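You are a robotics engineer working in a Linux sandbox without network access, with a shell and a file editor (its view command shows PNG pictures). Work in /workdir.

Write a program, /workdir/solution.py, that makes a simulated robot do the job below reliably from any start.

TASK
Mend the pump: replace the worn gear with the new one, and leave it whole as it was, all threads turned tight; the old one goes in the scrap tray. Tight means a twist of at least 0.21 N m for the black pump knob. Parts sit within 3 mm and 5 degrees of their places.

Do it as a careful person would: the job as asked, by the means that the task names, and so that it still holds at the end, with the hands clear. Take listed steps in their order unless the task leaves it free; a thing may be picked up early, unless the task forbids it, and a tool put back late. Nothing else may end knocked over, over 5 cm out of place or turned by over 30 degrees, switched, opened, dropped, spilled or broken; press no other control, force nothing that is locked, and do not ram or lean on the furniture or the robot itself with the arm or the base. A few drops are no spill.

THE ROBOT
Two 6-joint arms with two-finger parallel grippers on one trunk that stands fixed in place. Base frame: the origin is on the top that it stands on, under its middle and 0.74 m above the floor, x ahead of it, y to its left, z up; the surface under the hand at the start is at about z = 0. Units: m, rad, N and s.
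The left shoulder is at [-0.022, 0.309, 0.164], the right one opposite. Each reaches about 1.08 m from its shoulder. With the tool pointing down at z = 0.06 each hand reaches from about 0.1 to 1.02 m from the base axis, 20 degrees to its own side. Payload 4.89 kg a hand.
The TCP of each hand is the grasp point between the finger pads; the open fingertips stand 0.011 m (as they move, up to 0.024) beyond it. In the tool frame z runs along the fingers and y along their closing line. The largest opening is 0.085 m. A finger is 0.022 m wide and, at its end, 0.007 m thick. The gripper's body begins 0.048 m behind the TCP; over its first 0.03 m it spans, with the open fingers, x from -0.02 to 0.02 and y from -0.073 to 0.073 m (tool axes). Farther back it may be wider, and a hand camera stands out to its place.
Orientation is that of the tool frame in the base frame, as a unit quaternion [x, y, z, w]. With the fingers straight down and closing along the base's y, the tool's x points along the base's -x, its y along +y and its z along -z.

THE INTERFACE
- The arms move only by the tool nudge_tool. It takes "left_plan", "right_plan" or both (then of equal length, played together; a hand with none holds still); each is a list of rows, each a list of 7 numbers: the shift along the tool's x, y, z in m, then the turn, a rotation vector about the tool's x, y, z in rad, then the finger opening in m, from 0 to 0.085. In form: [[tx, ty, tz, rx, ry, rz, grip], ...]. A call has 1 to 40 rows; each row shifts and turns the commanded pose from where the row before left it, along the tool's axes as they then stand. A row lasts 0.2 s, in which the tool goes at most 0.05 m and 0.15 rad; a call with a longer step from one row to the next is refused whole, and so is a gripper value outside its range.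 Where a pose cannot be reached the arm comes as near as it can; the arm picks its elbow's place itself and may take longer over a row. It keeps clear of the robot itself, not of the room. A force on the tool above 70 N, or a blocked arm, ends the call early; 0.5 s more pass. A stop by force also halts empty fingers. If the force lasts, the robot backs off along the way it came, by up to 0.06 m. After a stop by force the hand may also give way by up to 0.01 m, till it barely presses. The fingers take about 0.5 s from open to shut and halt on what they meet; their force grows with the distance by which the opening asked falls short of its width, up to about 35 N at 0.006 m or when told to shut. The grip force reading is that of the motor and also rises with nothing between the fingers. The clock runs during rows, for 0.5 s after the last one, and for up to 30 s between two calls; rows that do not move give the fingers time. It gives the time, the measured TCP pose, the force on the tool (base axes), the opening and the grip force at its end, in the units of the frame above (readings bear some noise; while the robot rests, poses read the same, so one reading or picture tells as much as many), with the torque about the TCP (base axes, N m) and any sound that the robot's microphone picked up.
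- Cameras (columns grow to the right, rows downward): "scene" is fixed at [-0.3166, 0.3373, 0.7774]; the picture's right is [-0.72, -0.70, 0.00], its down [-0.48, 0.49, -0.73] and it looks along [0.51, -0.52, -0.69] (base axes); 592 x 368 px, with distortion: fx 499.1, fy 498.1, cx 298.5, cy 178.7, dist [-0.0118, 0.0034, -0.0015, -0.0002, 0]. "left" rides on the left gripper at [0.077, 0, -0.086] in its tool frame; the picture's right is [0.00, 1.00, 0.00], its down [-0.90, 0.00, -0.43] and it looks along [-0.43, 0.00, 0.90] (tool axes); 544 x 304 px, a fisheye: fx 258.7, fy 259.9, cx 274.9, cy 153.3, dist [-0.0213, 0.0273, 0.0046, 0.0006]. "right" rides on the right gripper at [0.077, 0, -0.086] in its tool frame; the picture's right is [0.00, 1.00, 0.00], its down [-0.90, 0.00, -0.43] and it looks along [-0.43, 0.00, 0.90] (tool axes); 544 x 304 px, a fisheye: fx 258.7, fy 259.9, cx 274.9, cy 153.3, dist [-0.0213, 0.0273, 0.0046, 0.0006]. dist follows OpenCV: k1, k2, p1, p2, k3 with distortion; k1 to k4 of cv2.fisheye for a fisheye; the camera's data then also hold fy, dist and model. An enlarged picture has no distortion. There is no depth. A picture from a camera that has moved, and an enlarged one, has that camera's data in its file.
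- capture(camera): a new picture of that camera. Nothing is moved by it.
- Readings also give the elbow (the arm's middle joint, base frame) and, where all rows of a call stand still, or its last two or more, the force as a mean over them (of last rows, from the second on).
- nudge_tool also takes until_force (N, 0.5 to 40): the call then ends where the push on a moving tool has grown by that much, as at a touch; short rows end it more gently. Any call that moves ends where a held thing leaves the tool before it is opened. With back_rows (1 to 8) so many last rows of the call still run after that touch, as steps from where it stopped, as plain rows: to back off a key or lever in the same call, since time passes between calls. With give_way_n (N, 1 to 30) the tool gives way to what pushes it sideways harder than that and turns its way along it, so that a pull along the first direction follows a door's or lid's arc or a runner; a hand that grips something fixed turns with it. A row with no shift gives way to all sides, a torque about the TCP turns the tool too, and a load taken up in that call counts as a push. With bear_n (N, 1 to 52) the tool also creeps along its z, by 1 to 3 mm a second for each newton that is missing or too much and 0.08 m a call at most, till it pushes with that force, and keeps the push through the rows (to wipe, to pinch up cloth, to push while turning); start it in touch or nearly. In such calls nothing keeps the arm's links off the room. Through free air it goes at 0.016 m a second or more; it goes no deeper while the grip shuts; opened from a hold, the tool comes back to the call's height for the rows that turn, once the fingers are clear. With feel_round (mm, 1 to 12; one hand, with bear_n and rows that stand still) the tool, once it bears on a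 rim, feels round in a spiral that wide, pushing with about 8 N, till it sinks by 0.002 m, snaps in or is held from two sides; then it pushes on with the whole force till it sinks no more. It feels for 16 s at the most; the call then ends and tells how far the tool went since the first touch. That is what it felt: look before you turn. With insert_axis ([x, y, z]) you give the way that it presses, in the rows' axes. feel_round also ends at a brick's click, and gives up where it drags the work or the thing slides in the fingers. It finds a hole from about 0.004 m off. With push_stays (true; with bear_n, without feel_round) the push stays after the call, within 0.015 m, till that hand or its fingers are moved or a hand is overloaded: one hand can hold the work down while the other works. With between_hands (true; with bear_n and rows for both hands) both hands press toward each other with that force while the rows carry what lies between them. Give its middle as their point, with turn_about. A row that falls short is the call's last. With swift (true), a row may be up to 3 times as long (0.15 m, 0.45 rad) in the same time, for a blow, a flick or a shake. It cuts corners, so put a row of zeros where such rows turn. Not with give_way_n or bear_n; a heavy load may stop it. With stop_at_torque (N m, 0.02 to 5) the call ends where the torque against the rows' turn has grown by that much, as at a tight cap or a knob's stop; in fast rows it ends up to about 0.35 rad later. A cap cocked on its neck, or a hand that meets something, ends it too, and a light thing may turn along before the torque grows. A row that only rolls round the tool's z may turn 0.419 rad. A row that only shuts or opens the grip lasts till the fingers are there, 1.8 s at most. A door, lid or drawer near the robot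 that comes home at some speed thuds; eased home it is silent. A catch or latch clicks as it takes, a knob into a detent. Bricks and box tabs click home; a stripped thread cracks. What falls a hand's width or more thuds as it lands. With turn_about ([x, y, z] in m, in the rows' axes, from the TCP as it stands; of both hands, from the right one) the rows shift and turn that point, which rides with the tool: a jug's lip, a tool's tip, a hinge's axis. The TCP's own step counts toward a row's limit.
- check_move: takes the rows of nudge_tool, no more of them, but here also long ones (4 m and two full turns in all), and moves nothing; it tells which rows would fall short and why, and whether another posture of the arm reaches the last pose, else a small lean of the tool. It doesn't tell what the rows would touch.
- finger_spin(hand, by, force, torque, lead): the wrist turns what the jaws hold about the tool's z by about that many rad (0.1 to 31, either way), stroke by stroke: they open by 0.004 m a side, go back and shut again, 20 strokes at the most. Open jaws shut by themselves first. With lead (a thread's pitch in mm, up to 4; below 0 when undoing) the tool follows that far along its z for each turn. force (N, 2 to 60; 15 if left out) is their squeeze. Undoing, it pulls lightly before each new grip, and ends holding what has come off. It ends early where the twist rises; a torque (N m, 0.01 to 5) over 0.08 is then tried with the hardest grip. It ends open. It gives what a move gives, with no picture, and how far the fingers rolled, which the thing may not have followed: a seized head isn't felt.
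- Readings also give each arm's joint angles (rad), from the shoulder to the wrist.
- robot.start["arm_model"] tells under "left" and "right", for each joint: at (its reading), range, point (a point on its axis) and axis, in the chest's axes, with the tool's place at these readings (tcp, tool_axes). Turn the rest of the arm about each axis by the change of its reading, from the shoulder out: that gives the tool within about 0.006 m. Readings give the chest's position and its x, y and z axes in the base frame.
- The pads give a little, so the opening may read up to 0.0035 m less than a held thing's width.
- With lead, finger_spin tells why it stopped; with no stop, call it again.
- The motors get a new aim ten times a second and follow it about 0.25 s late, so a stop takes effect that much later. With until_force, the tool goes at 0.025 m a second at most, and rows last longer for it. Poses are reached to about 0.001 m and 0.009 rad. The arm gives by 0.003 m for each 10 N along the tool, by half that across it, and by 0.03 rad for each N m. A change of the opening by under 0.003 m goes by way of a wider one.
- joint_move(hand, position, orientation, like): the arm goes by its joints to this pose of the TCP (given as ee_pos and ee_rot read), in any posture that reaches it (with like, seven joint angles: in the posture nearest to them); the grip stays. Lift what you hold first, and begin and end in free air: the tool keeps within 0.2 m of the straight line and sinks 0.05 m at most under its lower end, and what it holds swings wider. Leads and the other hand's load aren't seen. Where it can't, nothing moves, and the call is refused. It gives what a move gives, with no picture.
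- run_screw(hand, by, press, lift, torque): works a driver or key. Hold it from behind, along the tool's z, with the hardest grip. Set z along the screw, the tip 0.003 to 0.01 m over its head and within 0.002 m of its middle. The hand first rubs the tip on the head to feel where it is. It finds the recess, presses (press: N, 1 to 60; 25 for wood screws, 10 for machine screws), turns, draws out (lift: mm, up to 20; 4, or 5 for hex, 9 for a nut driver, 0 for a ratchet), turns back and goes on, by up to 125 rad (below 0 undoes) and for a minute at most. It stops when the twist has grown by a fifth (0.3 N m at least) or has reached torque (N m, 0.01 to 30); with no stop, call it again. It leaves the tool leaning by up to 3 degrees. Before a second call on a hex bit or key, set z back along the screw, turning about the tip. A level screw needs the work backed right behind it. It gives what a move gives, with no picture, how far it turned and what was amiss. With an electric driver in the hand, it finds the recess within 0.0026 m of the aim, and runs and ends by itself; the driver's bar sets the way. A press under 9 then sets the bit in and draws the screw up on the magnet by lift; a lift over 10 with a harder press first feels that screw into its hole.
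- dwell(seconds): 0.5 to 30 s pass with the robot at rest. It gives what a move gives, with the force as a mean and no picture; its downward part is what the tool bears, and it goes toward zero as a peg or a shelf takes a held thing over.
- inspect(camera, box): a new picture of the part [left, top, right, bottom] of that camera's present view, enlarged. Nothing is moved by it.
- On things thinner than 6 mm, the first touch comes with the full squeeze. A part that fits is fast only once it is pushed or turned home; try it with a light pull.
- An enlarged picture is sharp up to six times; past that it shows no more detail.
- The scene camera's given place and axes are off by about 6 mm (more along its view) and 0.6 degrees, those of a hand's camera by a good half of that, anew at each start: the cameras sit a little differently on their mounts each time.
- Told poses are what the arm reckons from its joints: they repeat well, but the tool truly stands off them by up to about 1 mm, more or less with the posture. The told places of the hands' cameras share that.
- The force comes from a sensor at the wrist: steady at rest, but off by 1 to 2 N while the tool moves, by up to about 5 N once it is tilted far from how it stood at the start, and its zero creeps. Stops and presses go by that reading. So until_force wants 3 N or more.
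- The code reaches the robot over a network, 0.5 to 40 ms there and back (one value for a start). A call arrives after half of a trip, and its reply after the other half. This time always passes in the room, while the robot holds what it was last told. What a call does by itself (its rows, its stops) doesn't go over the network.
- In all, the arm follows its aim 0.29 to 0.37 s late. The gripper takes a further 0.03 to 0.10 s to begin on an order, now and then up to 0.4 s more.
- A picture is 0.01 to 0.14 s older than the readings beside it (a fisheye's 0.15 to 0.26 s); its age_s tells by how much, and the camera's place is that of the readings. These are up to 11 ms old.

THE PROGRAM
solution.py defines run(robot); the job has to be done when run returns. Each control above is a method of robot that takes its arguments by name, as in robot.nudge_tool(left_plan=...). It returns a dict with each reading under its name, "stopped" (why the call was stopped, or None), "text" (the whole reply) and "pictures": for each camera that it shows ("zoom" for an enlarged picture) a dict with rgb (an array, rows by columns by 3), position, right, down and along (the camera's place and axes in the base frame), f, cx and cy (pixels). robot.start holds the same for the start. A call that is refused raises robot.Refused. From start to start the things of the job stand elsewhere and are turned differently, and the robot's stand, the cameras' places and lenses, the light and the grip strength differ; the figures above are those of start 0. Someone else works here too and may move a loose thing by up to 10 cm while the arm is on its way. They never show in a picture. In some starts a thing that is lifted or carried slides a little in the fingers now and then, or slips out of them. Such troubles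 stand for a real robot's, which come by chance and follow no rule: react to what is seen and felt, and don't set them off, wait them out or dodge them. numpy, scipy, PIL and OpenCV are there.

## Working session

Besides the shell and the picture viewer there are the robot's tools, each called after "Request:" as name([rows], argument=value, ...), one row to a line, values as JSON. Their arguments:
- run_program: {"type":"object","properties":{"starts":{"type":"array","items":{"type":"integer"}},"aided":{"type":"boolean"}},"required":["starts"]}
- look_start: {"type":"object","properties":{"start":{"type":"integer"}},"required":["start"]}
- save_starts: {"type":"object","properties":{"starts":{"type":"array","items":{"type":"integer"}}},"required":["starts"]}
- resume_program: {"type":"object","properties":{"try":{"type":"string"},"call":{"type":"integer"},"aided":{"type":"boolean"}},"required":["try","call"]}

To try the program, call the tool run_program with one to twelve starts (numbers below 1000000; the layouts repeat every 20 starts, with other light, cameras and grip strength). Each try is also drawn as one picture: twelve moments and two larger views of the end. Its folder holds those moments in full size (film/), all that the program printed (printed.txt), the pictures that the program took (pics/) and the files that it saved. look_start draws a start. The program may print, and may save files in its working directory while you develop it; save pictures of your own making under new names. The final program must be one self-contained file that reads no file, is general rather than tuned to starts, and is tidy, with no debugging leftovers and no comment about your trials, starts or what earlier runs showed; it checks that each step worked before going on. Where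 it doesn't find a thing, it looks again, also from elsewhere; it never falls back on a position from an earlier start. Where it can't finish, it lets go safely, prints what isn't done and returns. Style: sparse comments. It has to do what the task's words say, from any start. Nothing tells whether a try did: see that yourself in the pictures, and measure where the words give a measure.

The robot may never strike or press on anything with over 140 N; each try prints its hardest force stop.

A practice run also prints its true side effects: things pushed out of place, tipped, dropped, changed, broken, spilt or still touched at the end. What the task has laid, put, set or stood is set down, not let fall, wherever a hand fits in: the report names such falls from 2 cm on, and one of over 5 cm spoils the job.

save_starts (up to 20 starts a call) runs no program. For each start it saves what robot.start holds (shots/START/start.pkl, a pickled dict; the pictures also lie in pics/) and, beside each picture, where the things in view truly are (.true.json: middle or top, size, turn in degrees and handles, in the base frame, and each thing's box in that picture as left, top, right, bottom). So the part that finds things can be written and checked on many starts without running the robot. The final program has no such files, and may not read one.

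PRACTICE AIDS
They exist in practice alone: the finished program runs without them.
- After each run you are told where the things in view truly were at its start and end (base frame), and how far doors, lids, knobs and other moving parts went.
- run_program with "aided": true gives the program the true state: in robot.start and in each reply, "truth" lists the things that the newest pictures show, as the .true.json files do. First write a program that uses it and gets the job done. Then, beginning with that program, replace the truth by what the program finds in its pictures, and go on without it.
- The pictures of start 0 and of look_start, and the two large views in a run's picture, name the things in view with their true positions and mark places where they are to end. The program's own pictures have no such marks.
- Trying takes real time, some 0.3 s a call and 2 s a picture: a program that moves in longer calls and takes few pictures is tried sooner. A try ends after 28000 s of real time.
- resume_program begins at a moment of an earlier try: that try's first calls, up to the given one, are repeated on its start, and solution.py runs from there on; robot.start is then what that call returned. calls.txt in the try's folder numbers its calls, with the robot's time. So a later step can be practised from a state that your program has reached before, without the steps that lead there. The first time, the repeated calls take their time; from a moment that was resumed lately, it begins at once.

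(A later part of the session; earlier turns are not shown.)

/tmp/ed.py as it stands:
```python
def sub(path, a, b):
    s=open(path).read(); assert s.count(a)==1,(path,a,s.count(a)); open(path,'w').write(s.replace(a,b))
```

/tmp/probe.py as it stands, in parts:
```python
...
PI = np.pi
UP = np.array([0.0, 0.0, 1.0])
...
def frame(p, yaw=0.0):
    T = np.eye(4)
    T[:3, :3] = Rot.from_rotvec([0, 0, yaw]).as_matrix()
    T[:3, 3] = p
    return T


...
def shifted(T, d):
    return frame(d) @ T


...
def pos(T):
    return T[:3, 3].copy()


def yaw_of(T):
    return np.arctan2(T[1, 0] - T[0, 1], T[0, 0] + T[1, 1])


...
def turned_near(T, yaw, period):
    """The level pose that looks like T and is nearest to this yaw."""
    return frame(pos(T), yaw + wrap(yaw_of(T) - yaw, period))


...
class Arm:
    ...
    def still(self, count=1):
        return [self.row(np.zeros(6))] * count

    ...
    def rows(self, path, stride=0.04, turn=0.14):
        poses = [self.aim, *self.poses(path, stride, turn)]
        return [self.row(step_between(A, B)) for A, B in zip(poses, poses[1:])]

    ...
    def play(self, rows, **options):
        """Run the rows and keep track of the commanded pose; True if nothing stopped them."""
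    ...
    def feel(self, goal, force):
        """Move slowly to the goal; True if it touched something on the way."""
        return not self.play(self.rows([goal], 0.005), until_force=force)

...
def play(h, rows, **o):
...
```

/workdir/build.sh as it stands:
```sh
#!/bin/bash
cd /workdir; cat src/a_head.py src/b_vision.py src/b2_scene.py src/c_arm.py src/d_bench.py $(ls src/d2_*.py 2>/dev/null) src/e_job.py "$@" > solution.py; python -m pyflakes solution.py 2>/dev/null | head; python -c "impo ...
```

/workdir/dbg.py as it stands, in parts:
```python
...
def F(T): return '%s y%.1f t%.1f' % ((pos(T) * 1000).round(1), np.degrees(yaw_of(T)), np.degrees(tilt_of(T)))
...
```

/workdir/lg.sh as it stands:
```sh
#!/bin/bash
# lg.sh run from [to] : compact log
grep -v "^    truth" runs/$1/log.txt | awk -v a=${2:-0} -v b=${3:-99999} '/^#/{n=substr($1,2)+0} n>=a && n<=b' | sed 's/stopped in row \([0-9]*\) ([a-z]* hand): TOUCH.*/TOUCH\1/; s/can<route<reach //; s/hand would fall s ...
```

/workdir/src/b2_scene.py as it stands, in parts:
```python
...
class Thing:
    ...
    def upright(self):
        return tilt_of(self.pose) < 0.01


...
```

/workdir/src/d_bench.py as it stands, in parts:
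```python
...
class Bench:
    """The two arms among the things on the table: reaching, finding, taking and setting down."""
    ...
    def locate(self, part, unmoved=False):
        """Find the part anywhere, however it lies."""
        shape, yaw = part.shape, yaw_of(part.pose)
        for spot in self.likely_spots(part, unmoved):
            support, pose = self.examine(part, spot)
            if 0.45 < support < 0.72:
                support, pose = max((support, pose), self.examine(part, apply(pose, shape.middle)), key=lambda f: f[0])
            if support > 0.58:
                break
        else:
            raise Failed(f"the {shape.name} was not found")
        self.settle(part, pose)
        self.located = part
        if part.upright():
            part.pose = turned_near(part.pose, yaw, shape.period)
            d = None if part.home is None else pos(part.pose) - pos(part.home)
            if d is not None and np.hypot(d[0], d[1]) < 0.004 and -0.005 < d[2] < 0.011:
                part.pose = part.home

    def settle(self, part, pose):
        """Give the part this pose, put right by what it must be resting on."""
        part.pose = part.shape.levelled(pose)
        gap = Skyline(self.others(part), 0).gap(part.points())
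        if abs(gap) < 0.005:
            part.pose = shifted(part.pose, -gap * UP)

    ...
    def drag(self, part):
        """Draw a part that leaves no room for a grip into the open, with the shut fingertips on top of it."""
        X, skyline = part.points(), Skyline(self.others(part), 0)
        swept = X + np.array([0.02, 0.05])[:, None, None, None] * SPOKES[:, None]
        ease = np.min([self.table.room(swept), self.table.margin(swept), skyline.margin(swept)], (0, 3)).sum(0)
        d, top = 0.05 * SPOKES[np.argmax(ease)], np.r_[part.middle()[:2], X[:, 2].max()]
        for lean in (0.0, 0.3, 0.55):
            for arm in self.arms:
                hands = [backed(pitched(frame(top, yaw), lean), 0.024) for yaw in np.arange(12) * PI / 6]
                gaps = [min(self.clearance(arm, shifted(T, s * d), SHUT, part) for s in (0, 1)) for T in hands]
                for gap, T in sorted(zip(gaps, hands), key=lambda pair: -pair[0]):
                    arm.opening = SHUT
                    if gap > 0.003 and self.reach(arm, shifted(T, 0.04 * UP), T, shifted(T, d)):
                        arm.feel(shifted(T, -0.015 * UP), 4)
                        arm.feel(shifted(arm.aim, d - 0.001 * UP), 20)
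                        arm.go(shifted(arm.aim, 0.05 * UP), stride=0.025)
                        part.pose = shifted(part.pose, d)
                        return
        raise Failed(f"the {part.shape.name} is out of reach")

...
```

```bash
cd /workdir && cat src/e_job.py
```

```text
KNOB_GRIP_Z = 0.029
TWIST_AT_SEAT, TWISTS_WHEN_TIGHT = 0.15, (0.5, 0.35)


class Job(Bench):
    def __init__(self, robot):
        super().__init__(robot)
        self.todo = [("find the pump, the new gear and the tray", self.survey),
                     ("take off the first knob", lambda: self.remove_knob(self.knobs[0])),
                     ("take off the second knob", lambda: self.remove_knob(self.knobs[1])),
                     ("take off the cover", lambda: self.clear_off(self.cover)),
                     ("find the worn gear", self.find_worn_gear),
                     ("put the worn gear in the tray", self.scrap_gear),
                     ("fit the new gear", self.fit_gear),
                     ("fit the cover", self.fit_cover),
                     ("fit and tighten the first knob", lambda: self.fit_knob(self.knobs[0])),
                     ("fit and tighten the second knob", lambda: self.fit_knob(self.knobs[1])),
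                     ("check the result", self.check_result)]

    def work(self):
        slips = 0
        while self.todo:
            try:
                self.todo[0][1]()
                self.todo.pop(0)
            except Slipped as slip:
                slips += 1
                if slips > 12:
                    raise Failed("the parts keep slipping from the fingers")
                self.after_slip(slip.args[0])

    def after_slip(self, part):
        for arm in self.arms:
            if arm.opening == 0:
                arm.go(shifted(arm.aim, 0.05 * UP), stride=0.025)
        self.locate(part)

    def withdraw(self):
        for arm in self.arms:
            if arm.load:
                self.set_aside(arm, self.pump)
            elif arm.opening == 0:
                arm.set_grip(min(arm.gap + 0.012, 0.085))
            arm.go(at_height(arm.aim, max(arm.aim[2, 3], 0.3)))

    def survey(self):
        for arm in self.arms:
            arm.go(at_height(arm.aim, 0.42), settle=0)
        views = []
        for view in self.overviews():
            views.append(view)
            if len(views) < 3:
                continue
            poses = pump_sighting(views), sighting(views, TRAY), sighting(views, NEW_GEAR)
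            if all(pose is not None for pose in poses):
                self.pump, self.tray, self.new_gear = map(Thing, (PUMP, TRAY, NEW_GEAR), poses)
                self.things = [self.pump, self.tray, self.new_gear, Thing(CLOSED_PUMP, self.pump.pose)]
                self.table = Table(views, self.things)
                if self.measure_pump():
                    return
        raise Failed("the pump, the tray or the new gear was not found")

    def serves_pump(self, arm):
        """Whether the arm can turn its hand through the wrist's whole travel on both knobs."""
        for end in (-1, 1):
            p = apply(self.pump.pose, np.array([end * STUD_OUT, 0, COVER_Z + KNOB_GRIP_Z]))
            low, high = arm.yaw_range(frame(p))
            self.make_way(arm)
            if not self.route(arm, frame(p + 0.05 * UP, low), *(frame(p, a) for a in np.linspace(low, high, 3))):
                return False
        return True

    def measure_pump(self):
        """Look at the knobs from all round, which also tells how the camera sits on the hand."""
        arm = next((arm for arm in self.arms if self.serves_pump(arm)), None)
        if arm is None:
            return False
        self.main, self.helper = arm, next(other for other in self.arms if other is not arm)
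        middle, views = pos(self.pump.pose), []
        for yaw, x, y, z in ((0, 0.03, 0, 0.27), (0, 0.05, 0.04, 0.145), (1, 0, 0, 0.15), (2, 0.02, -0.04, 0.145),
                             (-1, 0.02, 0, 0.15)):
            pose = moved(frame(middle + z * UP, arm.sign * yaw * PI / 2), [x, arm.sign * y, 0, 0, 0, 0])
            if len(views) < 4 and self.reach(arm, pose):
                views.append(arm.zoom(middle + STUD_Z * UP, 0.075))
        if len(views) < 3:
            return False
        guess = [moved(self.pump.pose, [end * STUD_OUT, 0, COVER_Z, 0, 0, 0]) for end in (-1, 1)]
        mount, poses, supports = calibrate(views, KNOB, guess)
        a, b = pos(poses[0]), pos(poses[1])
        if np.median(supports) < 0.6 or abs(apart(a, b) - 2 * STUD_OUT) > 0.002:
            return False
        arm.mount = mount
        self.pump.pose = frame((a + b) / 2 * [1, 1, 0], np.arctan2(*(b - a)[1::-1]))
        yaw = min(yaw_of(self.pump.pose) + np.array([0, PI]),
                  key=lambda yaw: abs(wrap(yaw - np.mean(arm.yaw_range(self.pump.pose)))))
        self.pump.pose = frame(pos(self.pump.pose), yaw)
        self.knobs = [Thing(KNOB, T, T) for T in poses]
        home = shifted(self.pump.pose, HOUSING_Z * UP)
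        self.cover, self.worn_gear = Thing(COVER, home, home), None
        self.things[3:] = [*self.knobs, self.cover]
        self.heights = {knob: 0.0 for knob in self.knobs}
        return True

    def knob_grip(self, knob, way):
        """The hand on a knob on its stud at the start of a stroke, and the stroke's angle."""
        p = pos(knob.home) + (self.heights[knob] + KNOB_GRIP_Z) * UP
        low, high = self.main.yaw_range(frame(p))
        return frame(p, low if way > 0 else high), way * (high - low)

    def come_to_knob(self, knob, way):
        arm, hand = self.main, self.knob_grip(knob, way)[0]
        arm.opening = KNOB.width + 0.012
        self.travel(arm, backed(hand, 0.045))
        if arm.feel(hand, 7):
            raise Failed("something is in the way at a knob")

    def regrip_knob(self, knob, way):
        """Turn the open fingers back and shut them on the knob again; returns the stroke's angle."""
        arm = self.main
        hand, angle = self.knob_grip(knob, way)
        arm.opening = KNOB.width + 0.012
        arm.play(arm.still() + arm.roll(arm.yaw_for(hand, 0) - arm.unwound(arm.aim), hand[2, 3] - arm.aim[2, 3]))
        arm.go(hand, settle=1)
        arm.set_grip(0)
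        if not arm.holds(KNOB.width):
            raise Failed("a knob is not on its stud")
        handle = KNOB.handles[0][0]
        arm.grip = Grip(np.eye(4), frame(KNOB_GRIP_Z * UP), handle, KNOB.width, KNOB.rests(handle))
        return angle

    def on_thread(self):
        """A light pull tells whether the thread holds the knob."""
        arm, z = self.main, self.main.pose[2, 3]
        arm.play(arm.rows([at_height(arm.aim, z + 0.0035)]) + arm.still(3))
        return arm.pose[2, 3] < z + 0.0017

    def unscrew(self, knob):
        """Undo the knob and lift it off its stud."""
        arm = self.main
        self.come_to_knob(knob, 1)
        for _ in range(20):
            angle = self.regrip_knob(knob, 1)
            rise = min(angle / (2 * PI) * PITCH, THREAD_LENGTH + 0.0005 - self.heights[knob])
            arm.play(arm.roll(angle, rise))
            self.heights[knob] += rise
            if self.heights[knob] < THREAD_LENGTH - PITCH or self.on_thread():
                continue
            arm.load, arm.offset = knob, frame(-KNOB_GRIP_Z * UP)
            if self.lift(arm, 8):
                return
            arm.load = None
        raise Failed("a knob does not come off")

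    def clear_off(self, part):
        """See that the loose part ends on the table, clear of the pump."""
        for _ in range(4):
            if self.pump.distance(part.points()).min() > 0.008 and part.points()[:, 2].min() < 0.01:
                return
            self.set_aside(self.pick(part)[0], self.pump)
        raise Failed(f"the {part.shape.name} could not be laid aside")

    def remove_knob(self, knob):
        if knob.pose is knob.home:
            self.unscrew(knob)
            self.set_aside(self.main, self.pump)
        self.clear_off(knob)

    def gear_in_chamber(self, shape, ends):
        """Look straight down into the chamber for a gear of this colour; returns its pose or None."""
        arm, found = self.main, []
        for turn, back in ((0, 0.07), (-arm.sign * PI / 2, 0.07), (0, 0.05)):
            for end in ends:
                place = moved(self.pump.pose, [end * GEAR_OUT, 0, CHAMBER_Z, 0, 0, 0])
                if self.reach(arm, moved(moved(place, [0, 0, 0.095, 0, 0, turn]), [back, 0, 0, 0, 0, 0])):
                    gear = Thing(shape, place)
                    if self.look(arm, gear, 0.005) and apart(pos(gear.pose), pos(place)) < 0.002:
                        return gear.pose
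        return None

    def find_worn_gear(self):
        pose = self.gear_in_chamber(WORN_GEAR, (-1, 1))
        if pose is None:
            raise Failed("the worn gear was not seen in the pump")
        self.worn_gear, self.new_gear.home = Thing(WORN_GEAR, pose, pose), pose
        opposite = pos(pose) + 2 * (pos(self.pump.pose) - pos(pose)) * [1, 1, 0]
        self.things += [self.worn_gear, Thing(DRIVE_GEAR, frame(opposite))]

    def scrap_gear(self):
        gear, way = self.worn_gear, None
        for _ in range(5):
            if (np.abs(apply(inv(self.tray.pose), gear.middle())) < [0.05, 0.035, 0.025]).all():
                return
            arm = self.pick(gear, way)[0]
            if self.put_in_tray(arm):
                return
            if arm.load:
                self.set_aside(arm, self.tray)
            self.find_tray()
            way = self.way_to_tray()
        raise Failed("the worn gear could not be put in the tray")

    def tray_floor(self):
        return shifted(self.tray.pose, TRAY_FLOOR * UP)

    def way_to_tray(self):
        """The arm and the lean of its hand with which a gear can be stood in the tray."""
        gear = Thing(WORN_GEAR, self.tray_floor())
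        for lean in (lean for lean in LEANS if lean >= 0):
            for arm in sorted(self.arms, key=lambda arm: apart(arm.base, pos(self.tray.pose))):
                self.make_way(arm)
                if any(self.route(arm, shifted(grip.hand, 0.04 * UP), grip.hand)
                       for _, grip in self.grips(gear, [arm], [lean])[:6]):
                    return [arm], [lean]
        raise Failed("the tray is out of reach")

    def find_tray(self):
        views = []
        for view in self.overviews():
            views.append(view)
            pose = sighting(views, TRAY)
            if pose is not None and len(views) > 1:
                self.tray.pose = pose
                return
        raise Failed("the tray was not found")

    def redness_round(self, arm, place, radius):
        """The share of red on a small circle round the place."""
        view = arm.capture()
        X = pos(place) + np.c_[disc(radius), np.zeros(48)]
        uv = view.project(X[view.sees(X)])
        return map_coordinates(colours(view)["red"], uv.T[::-1], order=0).sum() / max(len(uv), 1)

    def put_in_tray(self, arm):
        floor = self.tray_floor()
        hands = [frame(pos(floor), yaw_of(arm.aim) - yaw_of(hand) + turn) @ hand
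                 for _, hand in arm.grip.rests[:1] for turn in sorted(np.arange(-5, 7) * PI / 6, key=abs)]
        return self.set_down(arm, hands, 0.036) and self.redness_round(arm, floor, 0.032) > 0.5

    def fetch(self, part):
        """Have the part upright in the main hand, if need be by way of handier places and attitudes."""
        places = []
        for _ in range(9):
            arm, exact = self.pick(part)
            square = tilt_of(arm.offset) < 0.03 and apart(pos(arm.offset), (0, 0)) < 0.008
            if arm is self.main and exact and square and arm.grip.width == part.shape.width:
                return
            places.append(part.middle())
            self.set_aside(arm, self.pump, places)
            if not exact:
                self.locate(part, unmoved=True)
        raise Failed(f"the {part.shape.name} could not be gripped square")

    def over_seat(self, part, place, yaw):
        """The hand, near this yaw, that has its load in the place."""
        offset = frame(pos(self.main.offset), yaw_of(self.main.offset))
        if part.shape is KNOB:
            return frame(pos(place) - apply(frame(0, yaw), pos(offset)), yaw)
        return turned_near(place, yaw + yaw_of(offset), part.shape.period) @ inv(offset)

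    def seat(self, part, place, yaws, depth):
        """Lower the load into its place, depth deep, with the hand near one of these yaws; True when it is down."""
        arm = self.main
        for _ in range(2):
            for yaw in yaws:
                T = self.over_seat(part, place, yaw)
                if self.reach(arm, shifted(T, (depth + 0.014) * UP), T):
                    break
            else:
                return False
            if not self.look_at_load(arm) or tilt_of(arm.offset) > 0.06:
                return False
            T = self.over_seat(part, place, yaw)
            arm.go(shifted(T, (depth + 0.004) * UP), stride=0.02)
            touched = arm.feel(shifted(T, -0.005 * UP), 6)
            if arm.pose[2, 3] > T[2, 3] + 0.004:
                if part.shape is NEW_GEAR:
                    arm.play(arm.roll(0.3, rate=0.04) + arm.roll(-0.6, rate=0.04) + arm.roll(0.3, rate=0.04), bear_n=6)
                arm.play(arm.still(3), bear_n=10, feel_round=4)
            if touched and abs(arm.pose[2, 3] - T[2, 3]) < 0.004:
                return True
            arm.feel(at_height(arm.aim, T[2, 3] + depth + 0.014), 30)
        return False

    def fit(self, part, place, yaws, depth):
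        for _ in range(4):
            self.fetch(part)
            if self.seat(part, place, yaws(), depth):
                part.pose = part.home
                return
            self.set_aside(self.main, self.pump)
            self.locate(part, unmoved=True)
        raise Failed(f"the {part.shape.name} does not go into its place")

    def fit_gear(self):
        gear, yaw = self.new_gear, yaw_of(self.pump.pose)
        self.fit(gear, gear.home, lambda: [yaw], HOUSING_Z - CHAMBER_Z)
        self.release(self.main)
        end = np.sign(apply(inv(self.pump.pose), pos(gear.home))[0])
        if self.gear_in_chamber(NEW_GEAR, [end]) is None:
            raise Failed("the new gear is not seen in its chamber")

    def fit_cover(self):
        def yaws():
            return yaw_of(self.cover.home) - yaw_of(self.main.offset) + np.array([0, PI])

        self.fit(self.cover, self.cover.home, yaws, STUD_Z - HOUSING_Z)
        self.release(self.main)

    def screw_down(self, knob):
        """Turn the knob until it bears on the cover; False if it does not run down its thread."""
        arm, turns = self.main, 0.0
        for _ in range(11):
            angle = self.regrip_knob(knob, -1)
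            fall = min(-angle / (2 * PI) * PITCH, self.heights[knob])
            push = arm.rows([backed(arm.aim, -0.001)]) if turns < 2 or not fall else []
            before = arm.unwound(arm.pose)
            free = arm.play(push + arm.roll(angle, -fall, 0.4 if turns < 5 else 0.2), stop_at_torque=TWIST_AT_SEAT)
            turns += (before - arm.unwound(arm.pose)) / (2 * PI)
            self.heights[knob] = max(THREAD_LENGTH - turns * PITCH, 0)
            if not free:
                return turns * PITCH > 0.7 * THREAD_LENGTH
        self.heights[knob] = THREAD_LENGTH
        return False

    def tighten(self, knob):
        arm = self.main
        for twist in TWISTS_WHEN_TIGHT:
            self.regrip_knob(knob, -1)
            if not arm.play(arm.roll(-1.0, rate=0.05), stop_at_torque=twist):
                return True
        return False

    def fit_knob(self, knob):
        arm, loose = self.main, shifted(knob.home, THREAD_LENGTH * UP)
        for _ in range(3):
            self.heights[knob] = THREAD_LENGTH
            if knob.pose is knob.home:
                self.come_to_knob(knob, -1)
            else:
                self.fit(knob, loose, lambda: [yaw_of(arm.aim), arm.bearing(loose)], STUD_Z - loose[2, 3])
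                arm.load = None
            tight = self.screw_down(knob) and self.tighten(knob)
            self.release(arm)
            if tight:
                return
            self.remove_knob(knob)
        raise Failed("a knob could not be turned tight")

    def check_result(self):
        arm = self.main
        self.travel(arm, frame(pos(self.pump.pose) + 0.16 * UP))
        for knob in self.knobs:
            if not self.look(arm, knob, 0.008) or apart(pos(knob.pose), pos(knob.home)) > 0.002:
                raise Failed("a knob does not sit right")


def run(robot):
    job = Job(robot)
    for step in (job.work, job.withdraw):
        try:
            step()
        except (Failed, Slipped, robot.Refused) as why:
            print("Stopped:", why)
    print("Not done: " + "; ".join(name for name, _ in job.todo) if job.todo else "The pump is mended.")
```

```bash
cd /workdir && W=170 ./lg.sh 015_start11 160 222 | head -120
```

```text
#161 t323 r play<go<reach | [330.5 -29.9 418.8] y0.0 t25.9 u0.00 gap85.1 f[0.2 1.1 -0. ] tw0.02 
 spots likely_spots<locate<after_slip #162 cover [(array([220., -132., 12.]), 0.53), (array([104., 576., 96.]), 0.26)]
#164 t328 r play<go<reach | [250.3 -27.2 162.6] y-105.9 t0.1 u-1.85 gap85.1 f[0.1 0. -0.2] tw0.00 
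#167 t332 r play<go<reach | [129.5 -69.9 162.3] y-34.7 t0.1 u-0.61 gap85.1 f[0.8 0.4 -0.4] tw0.00 
#170 t335 r play<go<reach | [132. -198.1 162.9] y37.0 t0.3 u0.65 gap85.1 f[0.2 0.1 -0.8] tw-0.01 
#173 t339 r play<go<reach | [255. -236.5 162.8] y108.6 t0.1 u1.90 gap85.1 f[0.1 -0.1 -0.5] tw-0.01 
 fit_freely fit_freely<examine<locate #174 cover n4 spot [220. -132. 12.] -> 0.91 [229.3 -123. 5.1] y-0.5 t10.0 axis [0. -0.17 0.98] mid [229.34 -125.09 16.93]
 true: [([0.229, -0.125, 0.017], 179.0, 10)]
#176 t353 r play<go<reach | [229.6 -124.9 98.2] y90.2 t0.2 u1.57 gap2.0 f[0.5 -0.2 -0.1] tw-0.02 
#177 t356 r play<feel<drag | [230.1 -124.8 55.2] y90.2 t0.2 u1.57 gap1.6 f[-2.8 -2.4 8.8] tw0.04 TOUCH12
#178 t358 r play<feel<drag | [216.5 -173.7 53.8] y90.2 t0.2 u1.57 gap2.0 f[0.2 0.5 -0.6] tw0.00 
#179 t360 r play<go<drag | [216.3 -173.8 104. ] y90.2 t0.2 u1.57 gap2.0 f[-0.3 -0.4 -0.3] tw0.00 
#181 t364 r play<go<reach | [325.5 -186.2 166.3] y173.6 t0.2 u3.03 gap85.1 f[0.3 -0.6 -0.5] tw0.01 
#184 t367 r play<go<reach | [239.5 -280.5 165.6] y102.0 t0.4 u1.78 gap85.1 f[-0.2 -0.2 -0.8] tw0.02 
#187 t370 r play<go<reach | [121.7 -229.1 167.5] y30.9 t0.1 u0.54 gap85.1 f[0.7 -0.7 -0.3] tw0.01 
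#190 t374 r play<go<reach | [133.8 -101. 166.9] y-41.2 t0.1 u-0.72 gap85.1 f[-0.1 -0.4 -0. ] tw0.01 
 fit_freely fit_freely<examine<locate #191 cover n4 spot [216.4 -173.38 16.89] -> 0.95 [229.2 -122.8 4.9] y179.8 t9.8 axis [0.01 -0.17 0.99] mid [229.23 -124.87 16.68]
 true: [([0.229, -0.125, 0.017], 180.0, 10)]
#193 t391 r play<go<reach | [228.8 -125.2 98.2] y89.6 t0.3 u1.56 gap2.3 f[0.2 -0.1 -0.1] tw0.02 
#194 t394 r play<feel<drag | [229.2 -124.7 54.8] y90.2 t0.5 u1.57 gap0.0 f[-0.1 -0.1 -0.3] tw0.00 TOUCH12
#195 t396 r play<feel<drag | [228.7 -174.7 53.4] y90.2 t0.3 u1.57 gap2.0 f[0. -0.1 -0.8] tw-0.01 
#196 t398 r play<go<drag | [228.6 -174.6 103.8] y90.2 t0.3 u1.57 gap2.0 f[0.1 -0.5 -0.8] tw0.01 
#198 t402 r play<go<reach | [338.2 -189.7 167. ] y172.0 t0.1 u3.00 gap84.8 f[-0.1 -0.4 -0.7] tw-0.01 
#201 t405 r play<go<reach | [249.6 -282.9 167.4] y100.3 t0.2 u1.75 gap84.8 f[-0. -0.1 -0.7] tw0.00 
#204 t408 r play<go<reach | [132.6 -228.4 167.1] y29.1 t0.1 u0.51 gap84.8 f[0.2 -0.4 -0.5] tw-0.01 
#207 t412 r play<go<reach | [148.5 -100.4 167.3] y-42.7 t0.2 u-0.75 gap84.8 f[-0. 0. -0.4] tw0.02 
 fit_freely fit_freely<examine<locate #208 cover n4 spot [229.23 -174.87 16.97] -> 0.94 [229.2 -122.7 4.9] y179.6 t10.3 axis [0. -0.18 0.98] mid [229.27 -124.84 16.68]
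 true: [([0.229, -0.125, 0.017], 180.0, 10)]
#210 t432 r play<go<reach | [189.1 -130.4 91.3] y179.5 t10.3 u3.13 gap64.8 f[-0. 0.2 -0.4] tw0.01 
#211 t433 r play<go<grasp | [188.4 -127.2 69.9] y179.5 t10.2 u3.13 gap64.8 f[0.3 0.2 -0.1] tw0.02 
#212 t435 r play<feel<grasp | [189.8 -126.6 30.5] y179.5 t10.2 u3.13 gap64.8 f[0.3 0.4 0.1] tw0.03 
#213 t436 r play<go<grasp | [189.8 -126.6 30.6] y179.5 t10.3 u3.13 gap64.8 f[0.3 0.3 0.1] tw0.02 
#214 t438 r play<set_grip<grasp | [189.4 -126.9 30.7] y179.5 t10.1 u3.13 gap56.0 f[-0.1 0.1 0.8] tw-0.02 
#215 t441 r play<feel<lift | [189.6 -126.1 78.6] y179.5 t10.1 u3.13 gap56.0 f[0. 0. -3.7] tw0.00 
#216 t444 r play<go<straighten | [189.2 -126.2 160.7] y179.4 t0.3 u3.13 gap56.0 f[0.2 -0.2 -3.4] tw0.00 
#218 t447 r play<go<reach | [160.7 -157.2 40.1] y177.0 t0.5 u3.09 gap56.0 f[0.5 0.6 -2.6] tw0.00 
#219 t449 r play<feel<set_down | [160.4 -157.1 26.1] y177.0 t0.5 u3.09 gap56.0 f[-0.3 -0.2 -2.7] tw0.00 TOUCH5
#220 t450 r play<set_grip<release | [160.5 -157.1 26.1] y177.0 t0.5 u3.09 gap65.5 f[0.4 -0. -0.9] tw0.00 
#221 t451 r play<go<release | [159.9 -157.6 76.1] y177.0 t0.5 u3.09 gap65.5 f[-0. -0.5 -0.4] tw-0.01 
```

```bash
cd /workdir && cat dbg.py && cat p_drop.py && cat p_move.py && cat lg.sh; ls; ls tries 2>/dev/null | tail -5
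```

```text
import sys, time, traceback
np.set_printoptions(suppress=True, linewidth=200, precision=2)
_shots = []; _truth = [None]
_log = open('log.txt', 'w'); _n = [0]; _t0 = time.time(); _T = [0]
def L(*a):
    print(*a, file=_log, flush=True)
def who(k=2):
    f = sys._getframe(k); out = []
    while f and len(out) < 3:
        if f.f_code.co_name not in ('<genexpr>', '<lambda>', '<listcomp>', 'work', 'run', 'w', 'travel'): out.append(f.f_code.co_name)
        f = f.f_back
    return '<'.join(out)
def F(T): return '%s y%.1f t%.1f' % ((pos(T) * 1000).round(1), np.degrees(yaw_of(T)), np.degrees(tilt_of(T)))
_read = Arm.read
def read(h, r):
    _read(h, r); _T[0] = r['time']
    std = {'stopped', 'text', 'time', 'truth', 'pictures', 'chest position', 'chest axes', 'arm_model'}
    extra = {k: v for k, v in r.items() if k not in std and not k.startswith(('left_', 'right_', 'stopped')) and 'allow a turn' not in k}
    st = (r['stopped'] or '').replace('the force on the tool changed by as much as was asked', 'TOUCH').replace('the commanded pose now lies on the row', '')[:140]
    L('#%d t%.0f %s %s | %s u%.2f gap%.1f f%s tw%.2f %s %s' % (_n[0], r['time'], h.side[0], who(3), F(h.pose), h.unwound(h.pose), h.gap * 1000, h.force.round(1), h.twist, st, extra or ''), 'elb %s %s' % (np.round(r['left_elbow'][:2], 3).tolist(), h.elbow(h.pose)[:2].round(3).tolist()) if h.side == 'left' else '')
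Arm.read = read
def wrapf(name, show):
    f = globals()[name]
    def w(*a, **k):
        r = f(*a, **k)
        if 'calibrate' not in who(): L('   ', name, who(), show(r, a))
        return r
    globals()[name] = w
wrapf('match', lambda r, a: '#%d %s %.2f %s' % (_n[0], a[1].name, r[0], F(r[1])))
wrapf('refine', lambda r, a: '#%d %s %.2f %s' % (_n[0], a[1].name, r[0], F(inv(a[0].hand) @ r[1] if len(a) > 3 else r[1])))
wrapf('calibrate', lambda r, a: '%s %s %s' % (r[0] * 1000, [F(T) for T in r[1]], np.round(r[2], 2)))
wrapf('sighting', lambda r, a: '#%d %s %s' % (_n[0], a[1].name, r is not None and F(r)))
wrapf('pump_sighting', lambda r, a: r is not None and F(r))
wrapf('fit_freely', lambda r, a: '#%d %s n%d spot %s -> %.2f %s axis %s mid %s' % (_n[0], a[1].name, len(a[0]), a[2] * 1000, r[0], F(r[1]), r[1][:3, 2], apply(r[1], a[1].middle) * 1000))
_ff = fit_freely
_data = []
def fit_freely(views, shape, spot, others):
    r = _ff(views, shape, spot, others)
    tr = [t for t in _truth[0] or [] if shape.name.split()[-1] in t['name'] and (shape.name in t['name'] or 'gear' not in shape.name)]
    L('    true:', [(t.get('centre'), t.get('yaw'), t.get('tilt')) for t in tr])
    _data.append(('fit', _n[0], views, shape.name, spot, [(t.shape.name, t.pose) for t in others], r, tr)); _dump()
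    return r
_sp = spots
def spots(views, shape, others, table):
    r = _sp(views, shape, others, table)
    _data.append(('spots', _n[0], list(views), shape.name, table, [(t.shape.name, t.pose) for t in others], r, _truth[0])); _dump()
    return r
def _dump():
    import pickle
    d = _data.pop()
    d = d[:2] + ([dict(v.__dict__) for v in d[2]], d[3], dict(bare=d[4].bare.astype(np.float16), room=d[4].free.astype(np.float16)) if d[0] == 'spots' else d[4]) + d[5:]
    for v in d[2]: v['rgb'] = cv2.imencode('.jpg', v['rgb'][..., ::-1], [cv2.IMWRITE_JPEG_QUALITY, 98, cv2.IMWRITE_JPEG_SAMPLING_FACTOR, cv2.IMWRITE_JPEG_SAMPLING_FACTOR_444])[1]
    with open('data.pkl', 'ab') as f: pickle.dump(d, f)
wrapf('spots', lambda r, a: '#%d %s %s' % (_n[0], a[1].name, [((p * 1000).round(), round(float(s), 2)) for p, s in sorted(r, key=lambda f: -f[1])[:6]]))
class Proxy:
    def __init__(s, r): s._r = r
    def __getattr__(s, k):
        f = getattr(s._r, k)
        if k in ('start', 'Refused'): return f
        def w(**a):
            _n[0] += 1
            r = f(**a)
            if k in ('capture', 'inspect'): _shots.append(_n[0]); _truth[0] = r.get('truth')
            if k == 'check_move' and 'short' in r['text']: L('    no', who(), r['text'][:110].replace('\n', ' '))
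            if r.get('truth') and k in ('capture',): L('    truth', [(t['name'][-9:], t.get('centre', t.get('top')), t.get('yaw'), t.get('tilt')) for t in r['truth']])
            return r
        return w
_run = run
_slip = Job.after_slip
def after_slip(s, part):
    print('SLIP', part.shape.name, '#%d' % _n[0], F(part.pose)); return _slip(s, part)
Job.after_slip = after_slip
def run(robot):
    try: _run(Proxy(robot))
    except Exception: L(traceback.format_exc()); print(traceback.format_exc()[-600:])
    print('calls', _n[0], 'robot s %.0f' % _T[0], 'real s %.0f' % (time.time() - _t0))
_play = Arm.play
_rng = [None]; _dropped = set(); _count = [None]; _job = [None]
_init = Job.__init__
def init(j, r):
    _job[0] = j; _init(j, r); _rng[0] = np.random.default_rng(int(np.asarray(r.start['pictures']['scene']['rgb']).sum()))
Job.__init__ = init
def play(h, rows, **o):
    key = _job[0].todo[0][0] if _job[0].todo else None
    if not h.load or key in _dropped or 'reach' not in who() + who(4) and 'lift' not in who():
        return _play(h, rows, **o)
    if 'lift' in who():
        if _rng[0].random() > 0.12: return _play(h, rows, **o)
        k = int(_rng[0].integers(1, len(rows) + 1))
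    else:
        k = int(_rng[0].integers(0, max(1, len(rows) - 2)))
    _dropped.add(key)
    if _rng[0].random() > 0.6: return _play(h, rows, **o)
    loose = [r[:6] + [h.gap + 0.007] for r in (rows[k:k + 2] + h.still(2))[:2]]
    L('    DROP', key, k, len(rows))
    return _play(h, rows[:k] + loose + h.still(4), **{})
Arm.play = play
_mv = set()
def misplace(j, thing, lo):
    for _ in range(300):
        d = heading(_rng[0].uniform(0, 7)) * _rng[0].uniform(lo, 0.1); X = thing.points() + d
        if min(t.distance(X).min() for t in j.others(thing)) > 0.02 and j.table.margin(X * [1, 1, 0]).min() > -0.0 and j.table.room(X).min() > 0.03 and min(apart(X.mean(0), a.base) for a in j.arms) > (0.2 if thing is j.tray else 0.25):
            thing.pose = shifted(thing.pose, d); L('    MISPLACE', thing.shape.name, d * 1000); print('MISPLACE', thing.shape.name, '#%d' % _n[0], (d * 1000).round()); return
_pk = Bench.pick
def pick(j, part, way=None):
    if part not in _mv and part.pose is not part.home and part.upright() and part.pose[2, 3] < 0.002 and j.todo[0][0].startswith('fit'):
        _mv.add(part)
        if _rng[0].random() < 0.3: misplace(j, part, 0.015); j.located = None
    if part is j.worn_gear and j.tray not in _mv:
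        _mv.add(j.tray)
        if _rng[0].random() < 0.7: misplace(j, j.tray, 0.03)
    return _pk(j, part, way)
Bench.pick = pick
#!/bin/bash
# lg.sh run from [to] : compact log
grep -v "^    truth" runs/$1/log.txt | awk -v a=${2:-0} -v b=${3:-99999} '/^#/{n=substr($1,2)+0} n>=a && n<=b' | sed 's/stopped in row \([0-9]*\) ([a-z]* hand): TOUCH.*/TOUCH\1/; s/can<route<reach //; s/hand would fall short: //; s/  */ /g; s/\[ /[/g' | cut -c1-${W:-185} | awk '/^ no/{n++; if(n<=1)print; next}{if(n>1)print " (" n " refusals)"; n=0; print}' | grep -v "regrip_knob\|on_thread\|unscrew<remove_knob<<\|screw_down<fit"
build.sh
dbg.py
dev0.py
dev1.py
e1.py
e2.py
e3.py
e4.py
e5.py
e6.py
lg.sh
lib0.py
mock.py
mockall.sh
mockr.sh
mont.py
old
p_drop.py
p_flip.py
p_move.py
pics
runs
shots
solution.py
src
start0
t1.py
t10.py
t11.py
t12.py
t13.py
t2.py
t3.py
t4.py
t5.py
t6.py
t7.py
t8.py
t9.py
t_list.py
```

```bash
cd /workdir && cp -r src old/src_v4 && cat /tmp/ed.py && cat > /tmp/e1.py <<'EOF'
import sys; sys.path.insert(0,'/tmp')
from ed import sub
p='/workdir/src/d_bench.py'
sub(p,'''        shape, yaw = part.shape, yaw_of(part.pose)
''','''        shape, length = part.shape, part.pose[:3, 0]
''')
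sub(p,'''        self.settle(part, pose)
        self.located = part
        if part.upright():
            part.pose = turned_near(part.pose, yaw, shape.period)
            d = None if part.home is None else pos(part.pose) - pos(part.home)
            if d is not None and np.hypot(d[0], d[1]) < 0.004 and -0.005 < d[2] < 0.011:
                part.pose = part.home
''','''        alike = [pose @ frame(0, spin) for spin in np.arange(0, 2 * PI, shape.period)]
        self.settle(part, max(alike, key=lambda T: T[:3, 0] @ length))
        self.located = part
        if part.upright() and part.home is not None:
            d = pos(part.pose) - pos(part.home)
            if np.hypot(d[0], d[1]) < 0.004 and -0.005 < d[2] < 0.011:
                part.pose = part.home
''')
sub(p,'''                        arm.feel(shifted(arm.aim, d - 0.001 * UP), 20)
''','''                        arm.play(arm.still(3) + arm.rows([shifted(arm.aim, d)], 0.004), bear_n=12)
''')
EOF
python /tmp/e1.py && cat > p_drag.py <<'EOF'
_dr = set()
_pk0 = Bench.pick
def pick(j, part, way=None):
    if part not in _dr and part.pose is not part.home and j.todo[0][0].startswith('fit'):
        _dr.add(part)
        j.locate(part, unmoved=True); a = part.pose.copy()
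        j.drag(part); b = part.pose.copy()
        j.locate(part, unmoved=True)
        print('DRAG', part.shape.name, '#%d' % _n[0], 'from', F(a), 'wanted', F(b), 'got', F(part.pose))
    return _pk0(j, part, way)
Bench.pick = pick
EOF
./build.sh dbg.py p_drag.py
```

```text
def sub(path, a, b):
    s=open(path).read(); assert s.count(a)==1,(path,a,s.count(a)); open(path,'w').write(s.replace(a,b))
1823 solution.py
```

Request:
run_program(starts=[1,5,8,12], aided=true)

```text
start 1: the program ran to its end; ended at 825 s after 478 calls; force stops 0; side effects: none; picture: runs/016_start1/film.png
truly, at the start (base frame, m): new gear middle [0.224, -0.227, 0.018], turned -68.0 degrees; white pump cover middle [0.23, -0.02, 0.058], turned -90.0 degrees; black pump knob middle [0.23, 0.031, 0.082], turned -90.0 degrees; black pump knob middle [0.23, -0.071, 0.082], turned -90.0 degrees; scrap tray top [0.23, 0.25, 0.004], turned -87.0 degrees; leaflet middle [0.455, -0.152, 0.133], turned -101.0 degrees; grease carton middle [0.56, 0.41, 0.02], turned -82.0 degrees
truly, at the end (base frame, m): new gear middle [0.23, -0.037, 0.048], turned 180.0 degrees; white pump cover middle [0.23, -0.02, 0.058], turned -90.0 degrees; black pump knob middle [0.23, 0.031, 0.081], turned 52.0 degrees; black pump knob middle [0.23, -0.071, 0.081], turned 95.0 degrees; worn gear middle [0.231, 0.25, 0.022], turned -72.0 degrees; scrap tray top [0.23, 0.25, 0.004], turned -87.0 degrees; leaflet middle [0.455, -0.152, 0.133], turned -101.0 degrees; scrap tray middle [0.23, 0.25, 0.014], turned -87.0 degrees
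DRAG new gear #200 from [ 224.2 -228.     0. ] y40.1 t0.0 wanted [ 211.3 -276.3    0. ] y40.1 t0.0 got [ 211.7 -275.9    0. ] y40.3 t0.0
DRAG cover #301 from [340.3  80.1   0. ] y90.6 t0.0 wanted [340.3 130.1   0. ] y90.6 t0.0 got [341.6 125.5   0. ] y90.5 t0.0
DRAG knob #347 from [ 200.5 -140.9    0. ] y-116.9 t0.0 wanted [ 200.5 -190.9    0. ] y-116.9 t0.0 got [ 203.3 -188.6    0. ] y-117.2 t0.0
DRAG knob #425 from [230.5 129.9   0. ] y-163.6 t0.0 wanted [278.8 116.9   0. ] y-163.6 t0.0 got [278. 118.   0.] y-162.9 t0.0
The pump is mended.
calls 478 robot s 825 real s 1243

start 5: the program ran to its end; ended at 887 s after 482 calls; force stops 0; side effects: none; picture: runs/016_start5/film.png
truly, at the start (base frame, m): new gear middle [0.222, -0.271, 0.018], turned -138.0 degrees; white pump cover middle [0.18, -0.02, 0.058], turned -90.0 degrees; black pump knob middle [0.18, 0.031, 0.082], turned -90.0 degrees; black pump knob middle [0.18, -0.071, 0.082], turned -90.0 degrees; scrap tray top [0.18, 0.25, 0.004], turned -87.0 degrees; leaflet middle [0.421, 0.088, 0.133], turned -83.0 degrees; grease carton middle [0.51, 0.41, 0.02], turned -82.0 degrees
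truly, at the end (base frame, m): steel drive gear middle [0.18, -0.004, 0.048], turned -90.0 degrees; new gear middle [0.18, -0.036, 0.048], turned 108.0 degrees; white pump cover middle [0.18, -0.021, 0.058], turned -90.0 degrees; black pump knob middle [0.18, 0.031, 0.081], turned 48.0 degrees; black pump knob middle [0.18, -0.071, 0.081], turned -138.0 degrees; worn gear middle [0.177, 0.249, 0.022], turned -147.0 degrees; scrap tray top [0.18, 0.25, 0.004], turned -87.0 degrees; leaflet middle [0.421, 0.088, 0.133], turned -83.0 degrees; scrap tray middle [0.18, 0.25, 0.014], turned -87.0 degrees
DRAG new gear #247 from [ 221. -270.    0.] y78.2 t0.0 wanted [ 177.7 -295.     0. ] y78.2 t0.0 got [ 177.7 -297.5    0. ] y79.0 t0.0
DRAG cover #308 from [ 290.3 -170.     0. ] y90.1 t0.0 wanted [ 290.3 -220.     0. ] y90.1 t0.0 got [ 291.7 -216.2    0. ] y90.0 t0.0
DRAG knob #349 from [ 218.9 -169.3    0. ] y-160.3 t0.0 wanted [ 218.9 -219.3    0. ] y-160.3 t0.0 got [ 219.5 -217.3    0. ] y-160.0 t0.0
DRAG knob #428 from [209.3 120.3   0. ] y-162.8 t0.0 wanted [257.6 133.3   0. ] y-162.8 t0.0 got [255.9 134.6   0. ] y-162.1 t0.0
The pump is mended.
calls 482 robot s 887 real s 1274

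start 8: the program ran to its end; ended at 806 s after 385 calls; force stops 0; side effects: none; picture: runs/016_start8/film.png
truly, at the start (base frame, m): new gear middle [0.387, -0.343, 0.018], turned 130.0 degrees; white pump cover middle [0.28, -0.12, 0.058], turned -90.0 degrees; black pump knob middle [0.28, -0.069, 0.082], turned -90.0 degrees; black pump knob middle [0.28, -0.171, 0.082], turned -90.0 degrees; scrap tray top [0.28, 0.15, 0.004], turned -87.0 degrees; leaflet middle [0.559, -0.074, 0.133], turned -94.0 degrees; scrap tray middle [0.28, 0.15, 0.014], turned -87.0 degrees; grease carton middle [0.61, 0.31, 0.02], turned -82.0 degrees
truly, at the end (base frame, m): new gear middle [0.28, -0.136, 0.048], turned -36.0 degrees; white pump cover middle [0.28, -0.12, 0.058], turned -90.0 degrees; black pump knob middle [0.28, -0.069, 0.081], turned 52.0 degrees; black pump knob middle [0.28, -0.171, 0.081], turned 51.0 degrees; worn gear middle [0.279, 0.149, 0.022], turned -72.0 degrees; scrap tray top [0.28, 0.15, 0.004], turned -87.0 degrees; leaflet middle [0.559, -0.074, 0.133], turned -94.0 degrees; scrap tray middle [0.28, 0.15, 0.014], turned -87.0 degrees
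DRAG new gear #171 from [ 386.3 -342.2    0. ] y95.2 t0.0 wanted [ 343.  -367.2    0. ] y95.2 t0.0 got [ 344.5 -366.6    0. ] y95.0 t0.0
DRAG cover #214 from [ 159.1 -180.9    0. ] y89.8 t0.0 wanted [ 110.8 -168.     0. ] y89.8 t0.0 got [ 113.7 -168.     0. ] y89.9 t0.0
DRAG knob #255 from [ 379.2 -149.6    0. ] y138.2 t0.0 wanted [ 404.2 -192.9    0. ] y138.2 t0.0 got [ 403.8 -189.6    0. ] y139.1 t0.0
DRAG knob #332 from [380.1 -89.5   0. ] y-159.0 t0.0 wanted [405.1 -46.2   0. ] y-159.0 t0.0 got [405.  -48.3   0. ] y-159.8 t0.0
The pump is mended.
calls 385 robot s 806 real s 1144

start 12: the program ran to its end; ended at 454 s after 263 calls; force stops 0; side effects: none; picture: runs/016_start12/film.png
truly, at the start (base frame, m): new gear middle [0.169, -0.278, 0.018], turned -114.0 degrees; white pump cover middle [0.28, -0.12, 0.058], turned -90.0 degrees; black pump knob middle [0.28, -0.069, 0.082], turned -90.0 degrees; black pump knob middle [0.28, -0.171, 0.082], turned -90.0 degrees; scrap tray top [0.28, 0.15, 0.004], turned -87.0 degrees; leaflet middle [0.505, -0.048, 0.133], turned -104.0 degrees
truly, at the end (base frame, m): steel drive gear middle [0.28, -0.104, 0.048], turned -90.0 degrees; new gear middle [0.28, -0.136, 0.048], turned 108.0 degrees; white pump cover middle [0.276, -0.342, 0.012], turned -90.0 degrees; black pump knob middle [0.249, 0.0, 0.012], turned 32.0 degrees; black pump knob middle [0.181, -0.18, 0.012], turned 78.0 degrees; scrap tray top [0.28, 0.15, 0.004], turned -87.0 degrees
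DRAG new gear #178 from [ 168.9 -278.6    0. ] y173.7 t0.0 wanted [ 181.8 -326.9    0. ] y173.7 t0.0 got [ 181.5 -327.3    0. ] y174.0 t0.0
Stopped: the left arm cannot make way
Not done: fit the cover; fit and tighten the first knob; fit and tighten the second knob; check the result
calls 263 robot s 454 real s 663
```

```bash
cd /workdir && W=230 ./lg.sh 016_start12 196 270 | head -90
```

```text
#196 t374 r go<release<set_down | [324.2 -403.8 94.4] y-130.3 t25.7 u-2.27 gap26.4 f[-0.9 -0.6 -0.3] tw-0.03 {'head pan, tilt': [-0.023, 1.073]} 
#197 t376 r go<straighten<reach | [333.4 -394.3 160.2] y-130.3 t0.2 u-2.27 gap32.5 f[0.5 -0.6 0.3] tw-0.01 {'head pan, tilt': [-0.023, 1.073]} 
#199 t378 r go<reach<hover_over | [320.3 -410.3 103.8] y-130.3 t0.2 u-2.27 gap32.5 f[0.8 -0.6 0.5] tw0.01 {'head pan, tilt': [-0.023, 1.073]} 
 match look<pick<pick #200 new gear 0.88 [319.6 -410.4 0. ] y30.0 t0.0
 refine look<pick<pick #200 new gear 0.97 [319.5 -410.6 0. ] y30.6 t0.0
#201 t380 r go<grasp<pick | [319.5 -410.6 82.2] y-130.3 t0.2 u-2.27 gap32.5 f[0.3 -0.8 0.6] tw0.00 {'head pan, tilt': [-0.023, 1.073]} 
#202 t382 r feel<grasp<pick | [319.1 -410.6 41.3] y-130.3 t0.1 u-2.27 gap32.5 f[0.7 -0.7 0.7] tw0.01 {'head pan, tilt': [-0.023, 1.073]} 
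#203 t383 r go<grasp<pick | [319.2 -410.6 41.4] y-130.3 t0.2 u-2.27 gap32.5 f[0.8 -0.6 0.6] tw0.00 {'head pan, tilt': [-0.023, 1.073]} 
#204 t384 r set_grip<grasp<pick | [319.2 -410.6 41.5] y-130.3 t0.2 u-2.27 gap12.1 f[1. -0.6 0.8] tw0.01 {'head pan, tilt': [-0.023, 1.073]} 
#205 t385 r feel<lift<pick | [319.4 -410.7 53.5] y-130.3 t0.2 u-2.27 gap12.1 f[1. -0.1 0. ] tw-0.01 {'head pan, tilt': [-0.023, 1.073]} 
#207 t394 r go<reach<seat | [280.6 -136.8 101.4] y90.6 t0.3 u1.58 gap12.1 f[1. -0.5 0.2] tw0.01 {'head pan, tilt': [-0.023, 1.073]} 
 refine look_at_load<seat<fit #208 new gear 0.89 [-0.2 -0.2 -41.1] y-55.8 t0.2
 refine look_at_load<seat<fit #208 new gear 0.91 [-0.2 -0.2 -41. ] y-55.8 t0.2
 refine look_at_load<seat<fit #208 new gear 0.21 [-0.2 -0.2 -51.9] y-55.8 t0.2
#209 t395 r go<seat<fit | [279.7 -136.6 91.3] y91.6 t0.3 u1.60 gap12.1 f[0.8 -0.3 0.2] tw0.01 {'head pan, tilt': [-0.023, 1.073]} 
#210 t397 r feel<seat<fit | [280.2 -136.3 71.6] y91.6 t0.3 u1.60 gap12.1 f[0.3 -0.1 0.8] tw0.02 TOUCH6
#211 t398 r set_grip<release<fit_gear | [280.3 -137. 71.3] y91.6 t0.3 u1.60 gap26.4 f[0.6 -0.5 0.6] tw0.02 {'head pan, tilt': [-0.023, 1.073]} 
#212 t399 r go<release<fit_gear | [280.3 -137. 121.3] y91.6 t0.3 u1.60 gap26.4 f[0.1 -1. 0.5] tw-0.01 {'head pan, tilt': [-0.023, 1.073]} 
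#214 t401 r go<reach<gear_in_chamber | [280.9 -66.7 124.9] y90.0 t0.2 u1.57 gap26.4 f[0.9 -0.4 0.5] tw0.01 {'head pan, tilt': [-0.023, 1.073]} 
 match look<gear_in_chamber<fit_gear #215 new gear 0.88 [280.7 -137.3 30. ] y0.0 t0.0
 refine look<gear_in_chamber<fit_gear #215 new gear 0.88 [280.4 -137.1 30. ] y0.1 t0.0
#217 t405 r go<reach<views_round | [384.3 -370.6 161.8] y140.2 t0.2 u2.45 gap85.2 f[1.3 -1.2 0.4] tw0.00 {'head pan, tilt': [-0.023, 1.073]} 
 no right row 2, 3 (row 2: the arm would meet the robot's body; short by 0.004 m and 0.035 
 (2 refusals)
#222 t412 r go<reach<views_round | [271. -193.4 162.3] y-74.9 t0.1 u-1.31 gap85.2 f[1. -0.5 0.2] tw0.02 {'head pan, tilt': [-0.023, 1.073]} 
#225 t415 r go<reach<views_round | [322.7 -244.4 212. ] y-112.0 t0.1 u-1.96 gap85.2 f[0.9 -0.6 0.1] tw-0.01 {'head pan, tilt': [-0.023, 1.073]} 
#228 t418 r go<reach<views_round | [254.5 -261.5 212.4] y-40.4 t0.3 u-0.70 gap85.2 f[1. -0.8 -0.1] tw0.00 {'head pan, tilt': [-0.023, 1.073]} 
 fit_freely fit_freely<examine<locate #229 cover n4 spot [300. -299.91 12. ] -> 0.89 [299.8 -300.1 -0.2] y89.7 t1.1 axis [0.02 0. 1. ] mid [300. -300.08 11.84]
 true: [([0.3, -0.3, 0.012], -90.0, 0)]
 no right row 6 (row 6: the arm would meet the robot's body; short by 0.005 m and 0.0 rad; 
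 (22 refusals)
#252 t433 r go<make_way<reach | [329.5 -300.1 600. ] y0.1 t0.0 u0.00 gap1.5 f[0.4 -0.8 1.2] tw0.00 {'head pan, tilt': [-0.023, 1.073]} 
#254 t439 l go<reach<drag | [299.7 -300.4 87.6] y0.1 t0.3 u0.00 gap2.0 f[0. -0.2 -0.6] tw0.00 {'head pan, tilt': [-0.023, 1.073]} elb [0.191, 0.167] [0.197, 0.169]
#255 t441 l feel<drag<pick | [299.9 -300.4 48.4] y0.1 t0.3 u0.00 gap2.0 f[-0.2 0.2 -0.6] tw0.01 TOUCH10
#256 t445 l drag<pick<fetch | [276.4 -342.8 48.2] y0.1 t0.1 u0.00 gap0.0 f[1.8 4.3 12.7] tw0.02 {'head pan, tilt': [-0.023, 1.073]} elb [0.192, 0.128] [0.198, 0.131]
#257 t446 l go<drag<pick | [276. -343.1 63.7] y0.1 t0.3 u0.00 gap2.0 f[-0.3 0. -0.5] tw0.00 stopped in row 3 (left hand): the held thing left the tool; the commanded pose is now the measured one {'head pan, tilt': [-0.023, 1.073]}
#258 t448 l go<make_way<reach | [276.1 -342.5 347.2] y0.1 t0.3 u0.00 gap2.0 f[-0.9 0.3 -0.8] tw-0.01 {'left hand out of reach, approached as far as the arm can': 'row 7 (row 7: the arm would meet the other arm; short by 0.012 m an
#259 t449 l go<make_way<reach | [276.2 -342.6 346.8] y0.1 t0.3 u0.00 gap2.0 f[-0.1 -0.1 -0.6] tw0.00 {'left hand out of reach, approached as far as the arm can': 'row 1 (row 1: the arm would meet the other arm; short by 0.045 m an
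#260 t451 r go<withdraw<<module> | [328.8 -307.3 601.5] y-0.2 t1.6 u-0.00 gap81.9 f[-3. -28.6 3.7] tw0.05 {'the left forearm leant on something, up to 43 N': '', 'head pan, tilt': [-0.023, 1.073], 'hardest press of base, trunk or 
#261 t452 r go<withdraw<<module> | [329.9 -304. 602.9] y-0.1 t1.8 u-0.00 gap80.4 f[-3.9 -54.8 11.2] tw-0.09 {'the left forearm leant on something, up to 51 N': '', 'head pan, tilt': [-0.023, 1.073], 'hardest press of base, trunk o
#262 t453 l go<withdraw<<module> | [279.8 -340.9 350.4] y0.5 t0.5 u0.01 gap2.0 f[-0.2 0.1 -1.2] tw0.01 {'the left forearm leant on something, up to 50 N': '', 'head pan, tilt': [-0.023, 1.073], 'hardest press of base, trunk or arm
#263 t454 l go<withdraw<<module> | [277.7 -341.5 346.5] y0.3 t0.4 u0.01 gap2.0 f[-0.1 -0.4 -0.5] tw0.02 {'the left forearm leant on something, up to 50 N': '', 'head pan, tilt': [-0.023, 1.073], 'hardest press of base, trunk or ar
```

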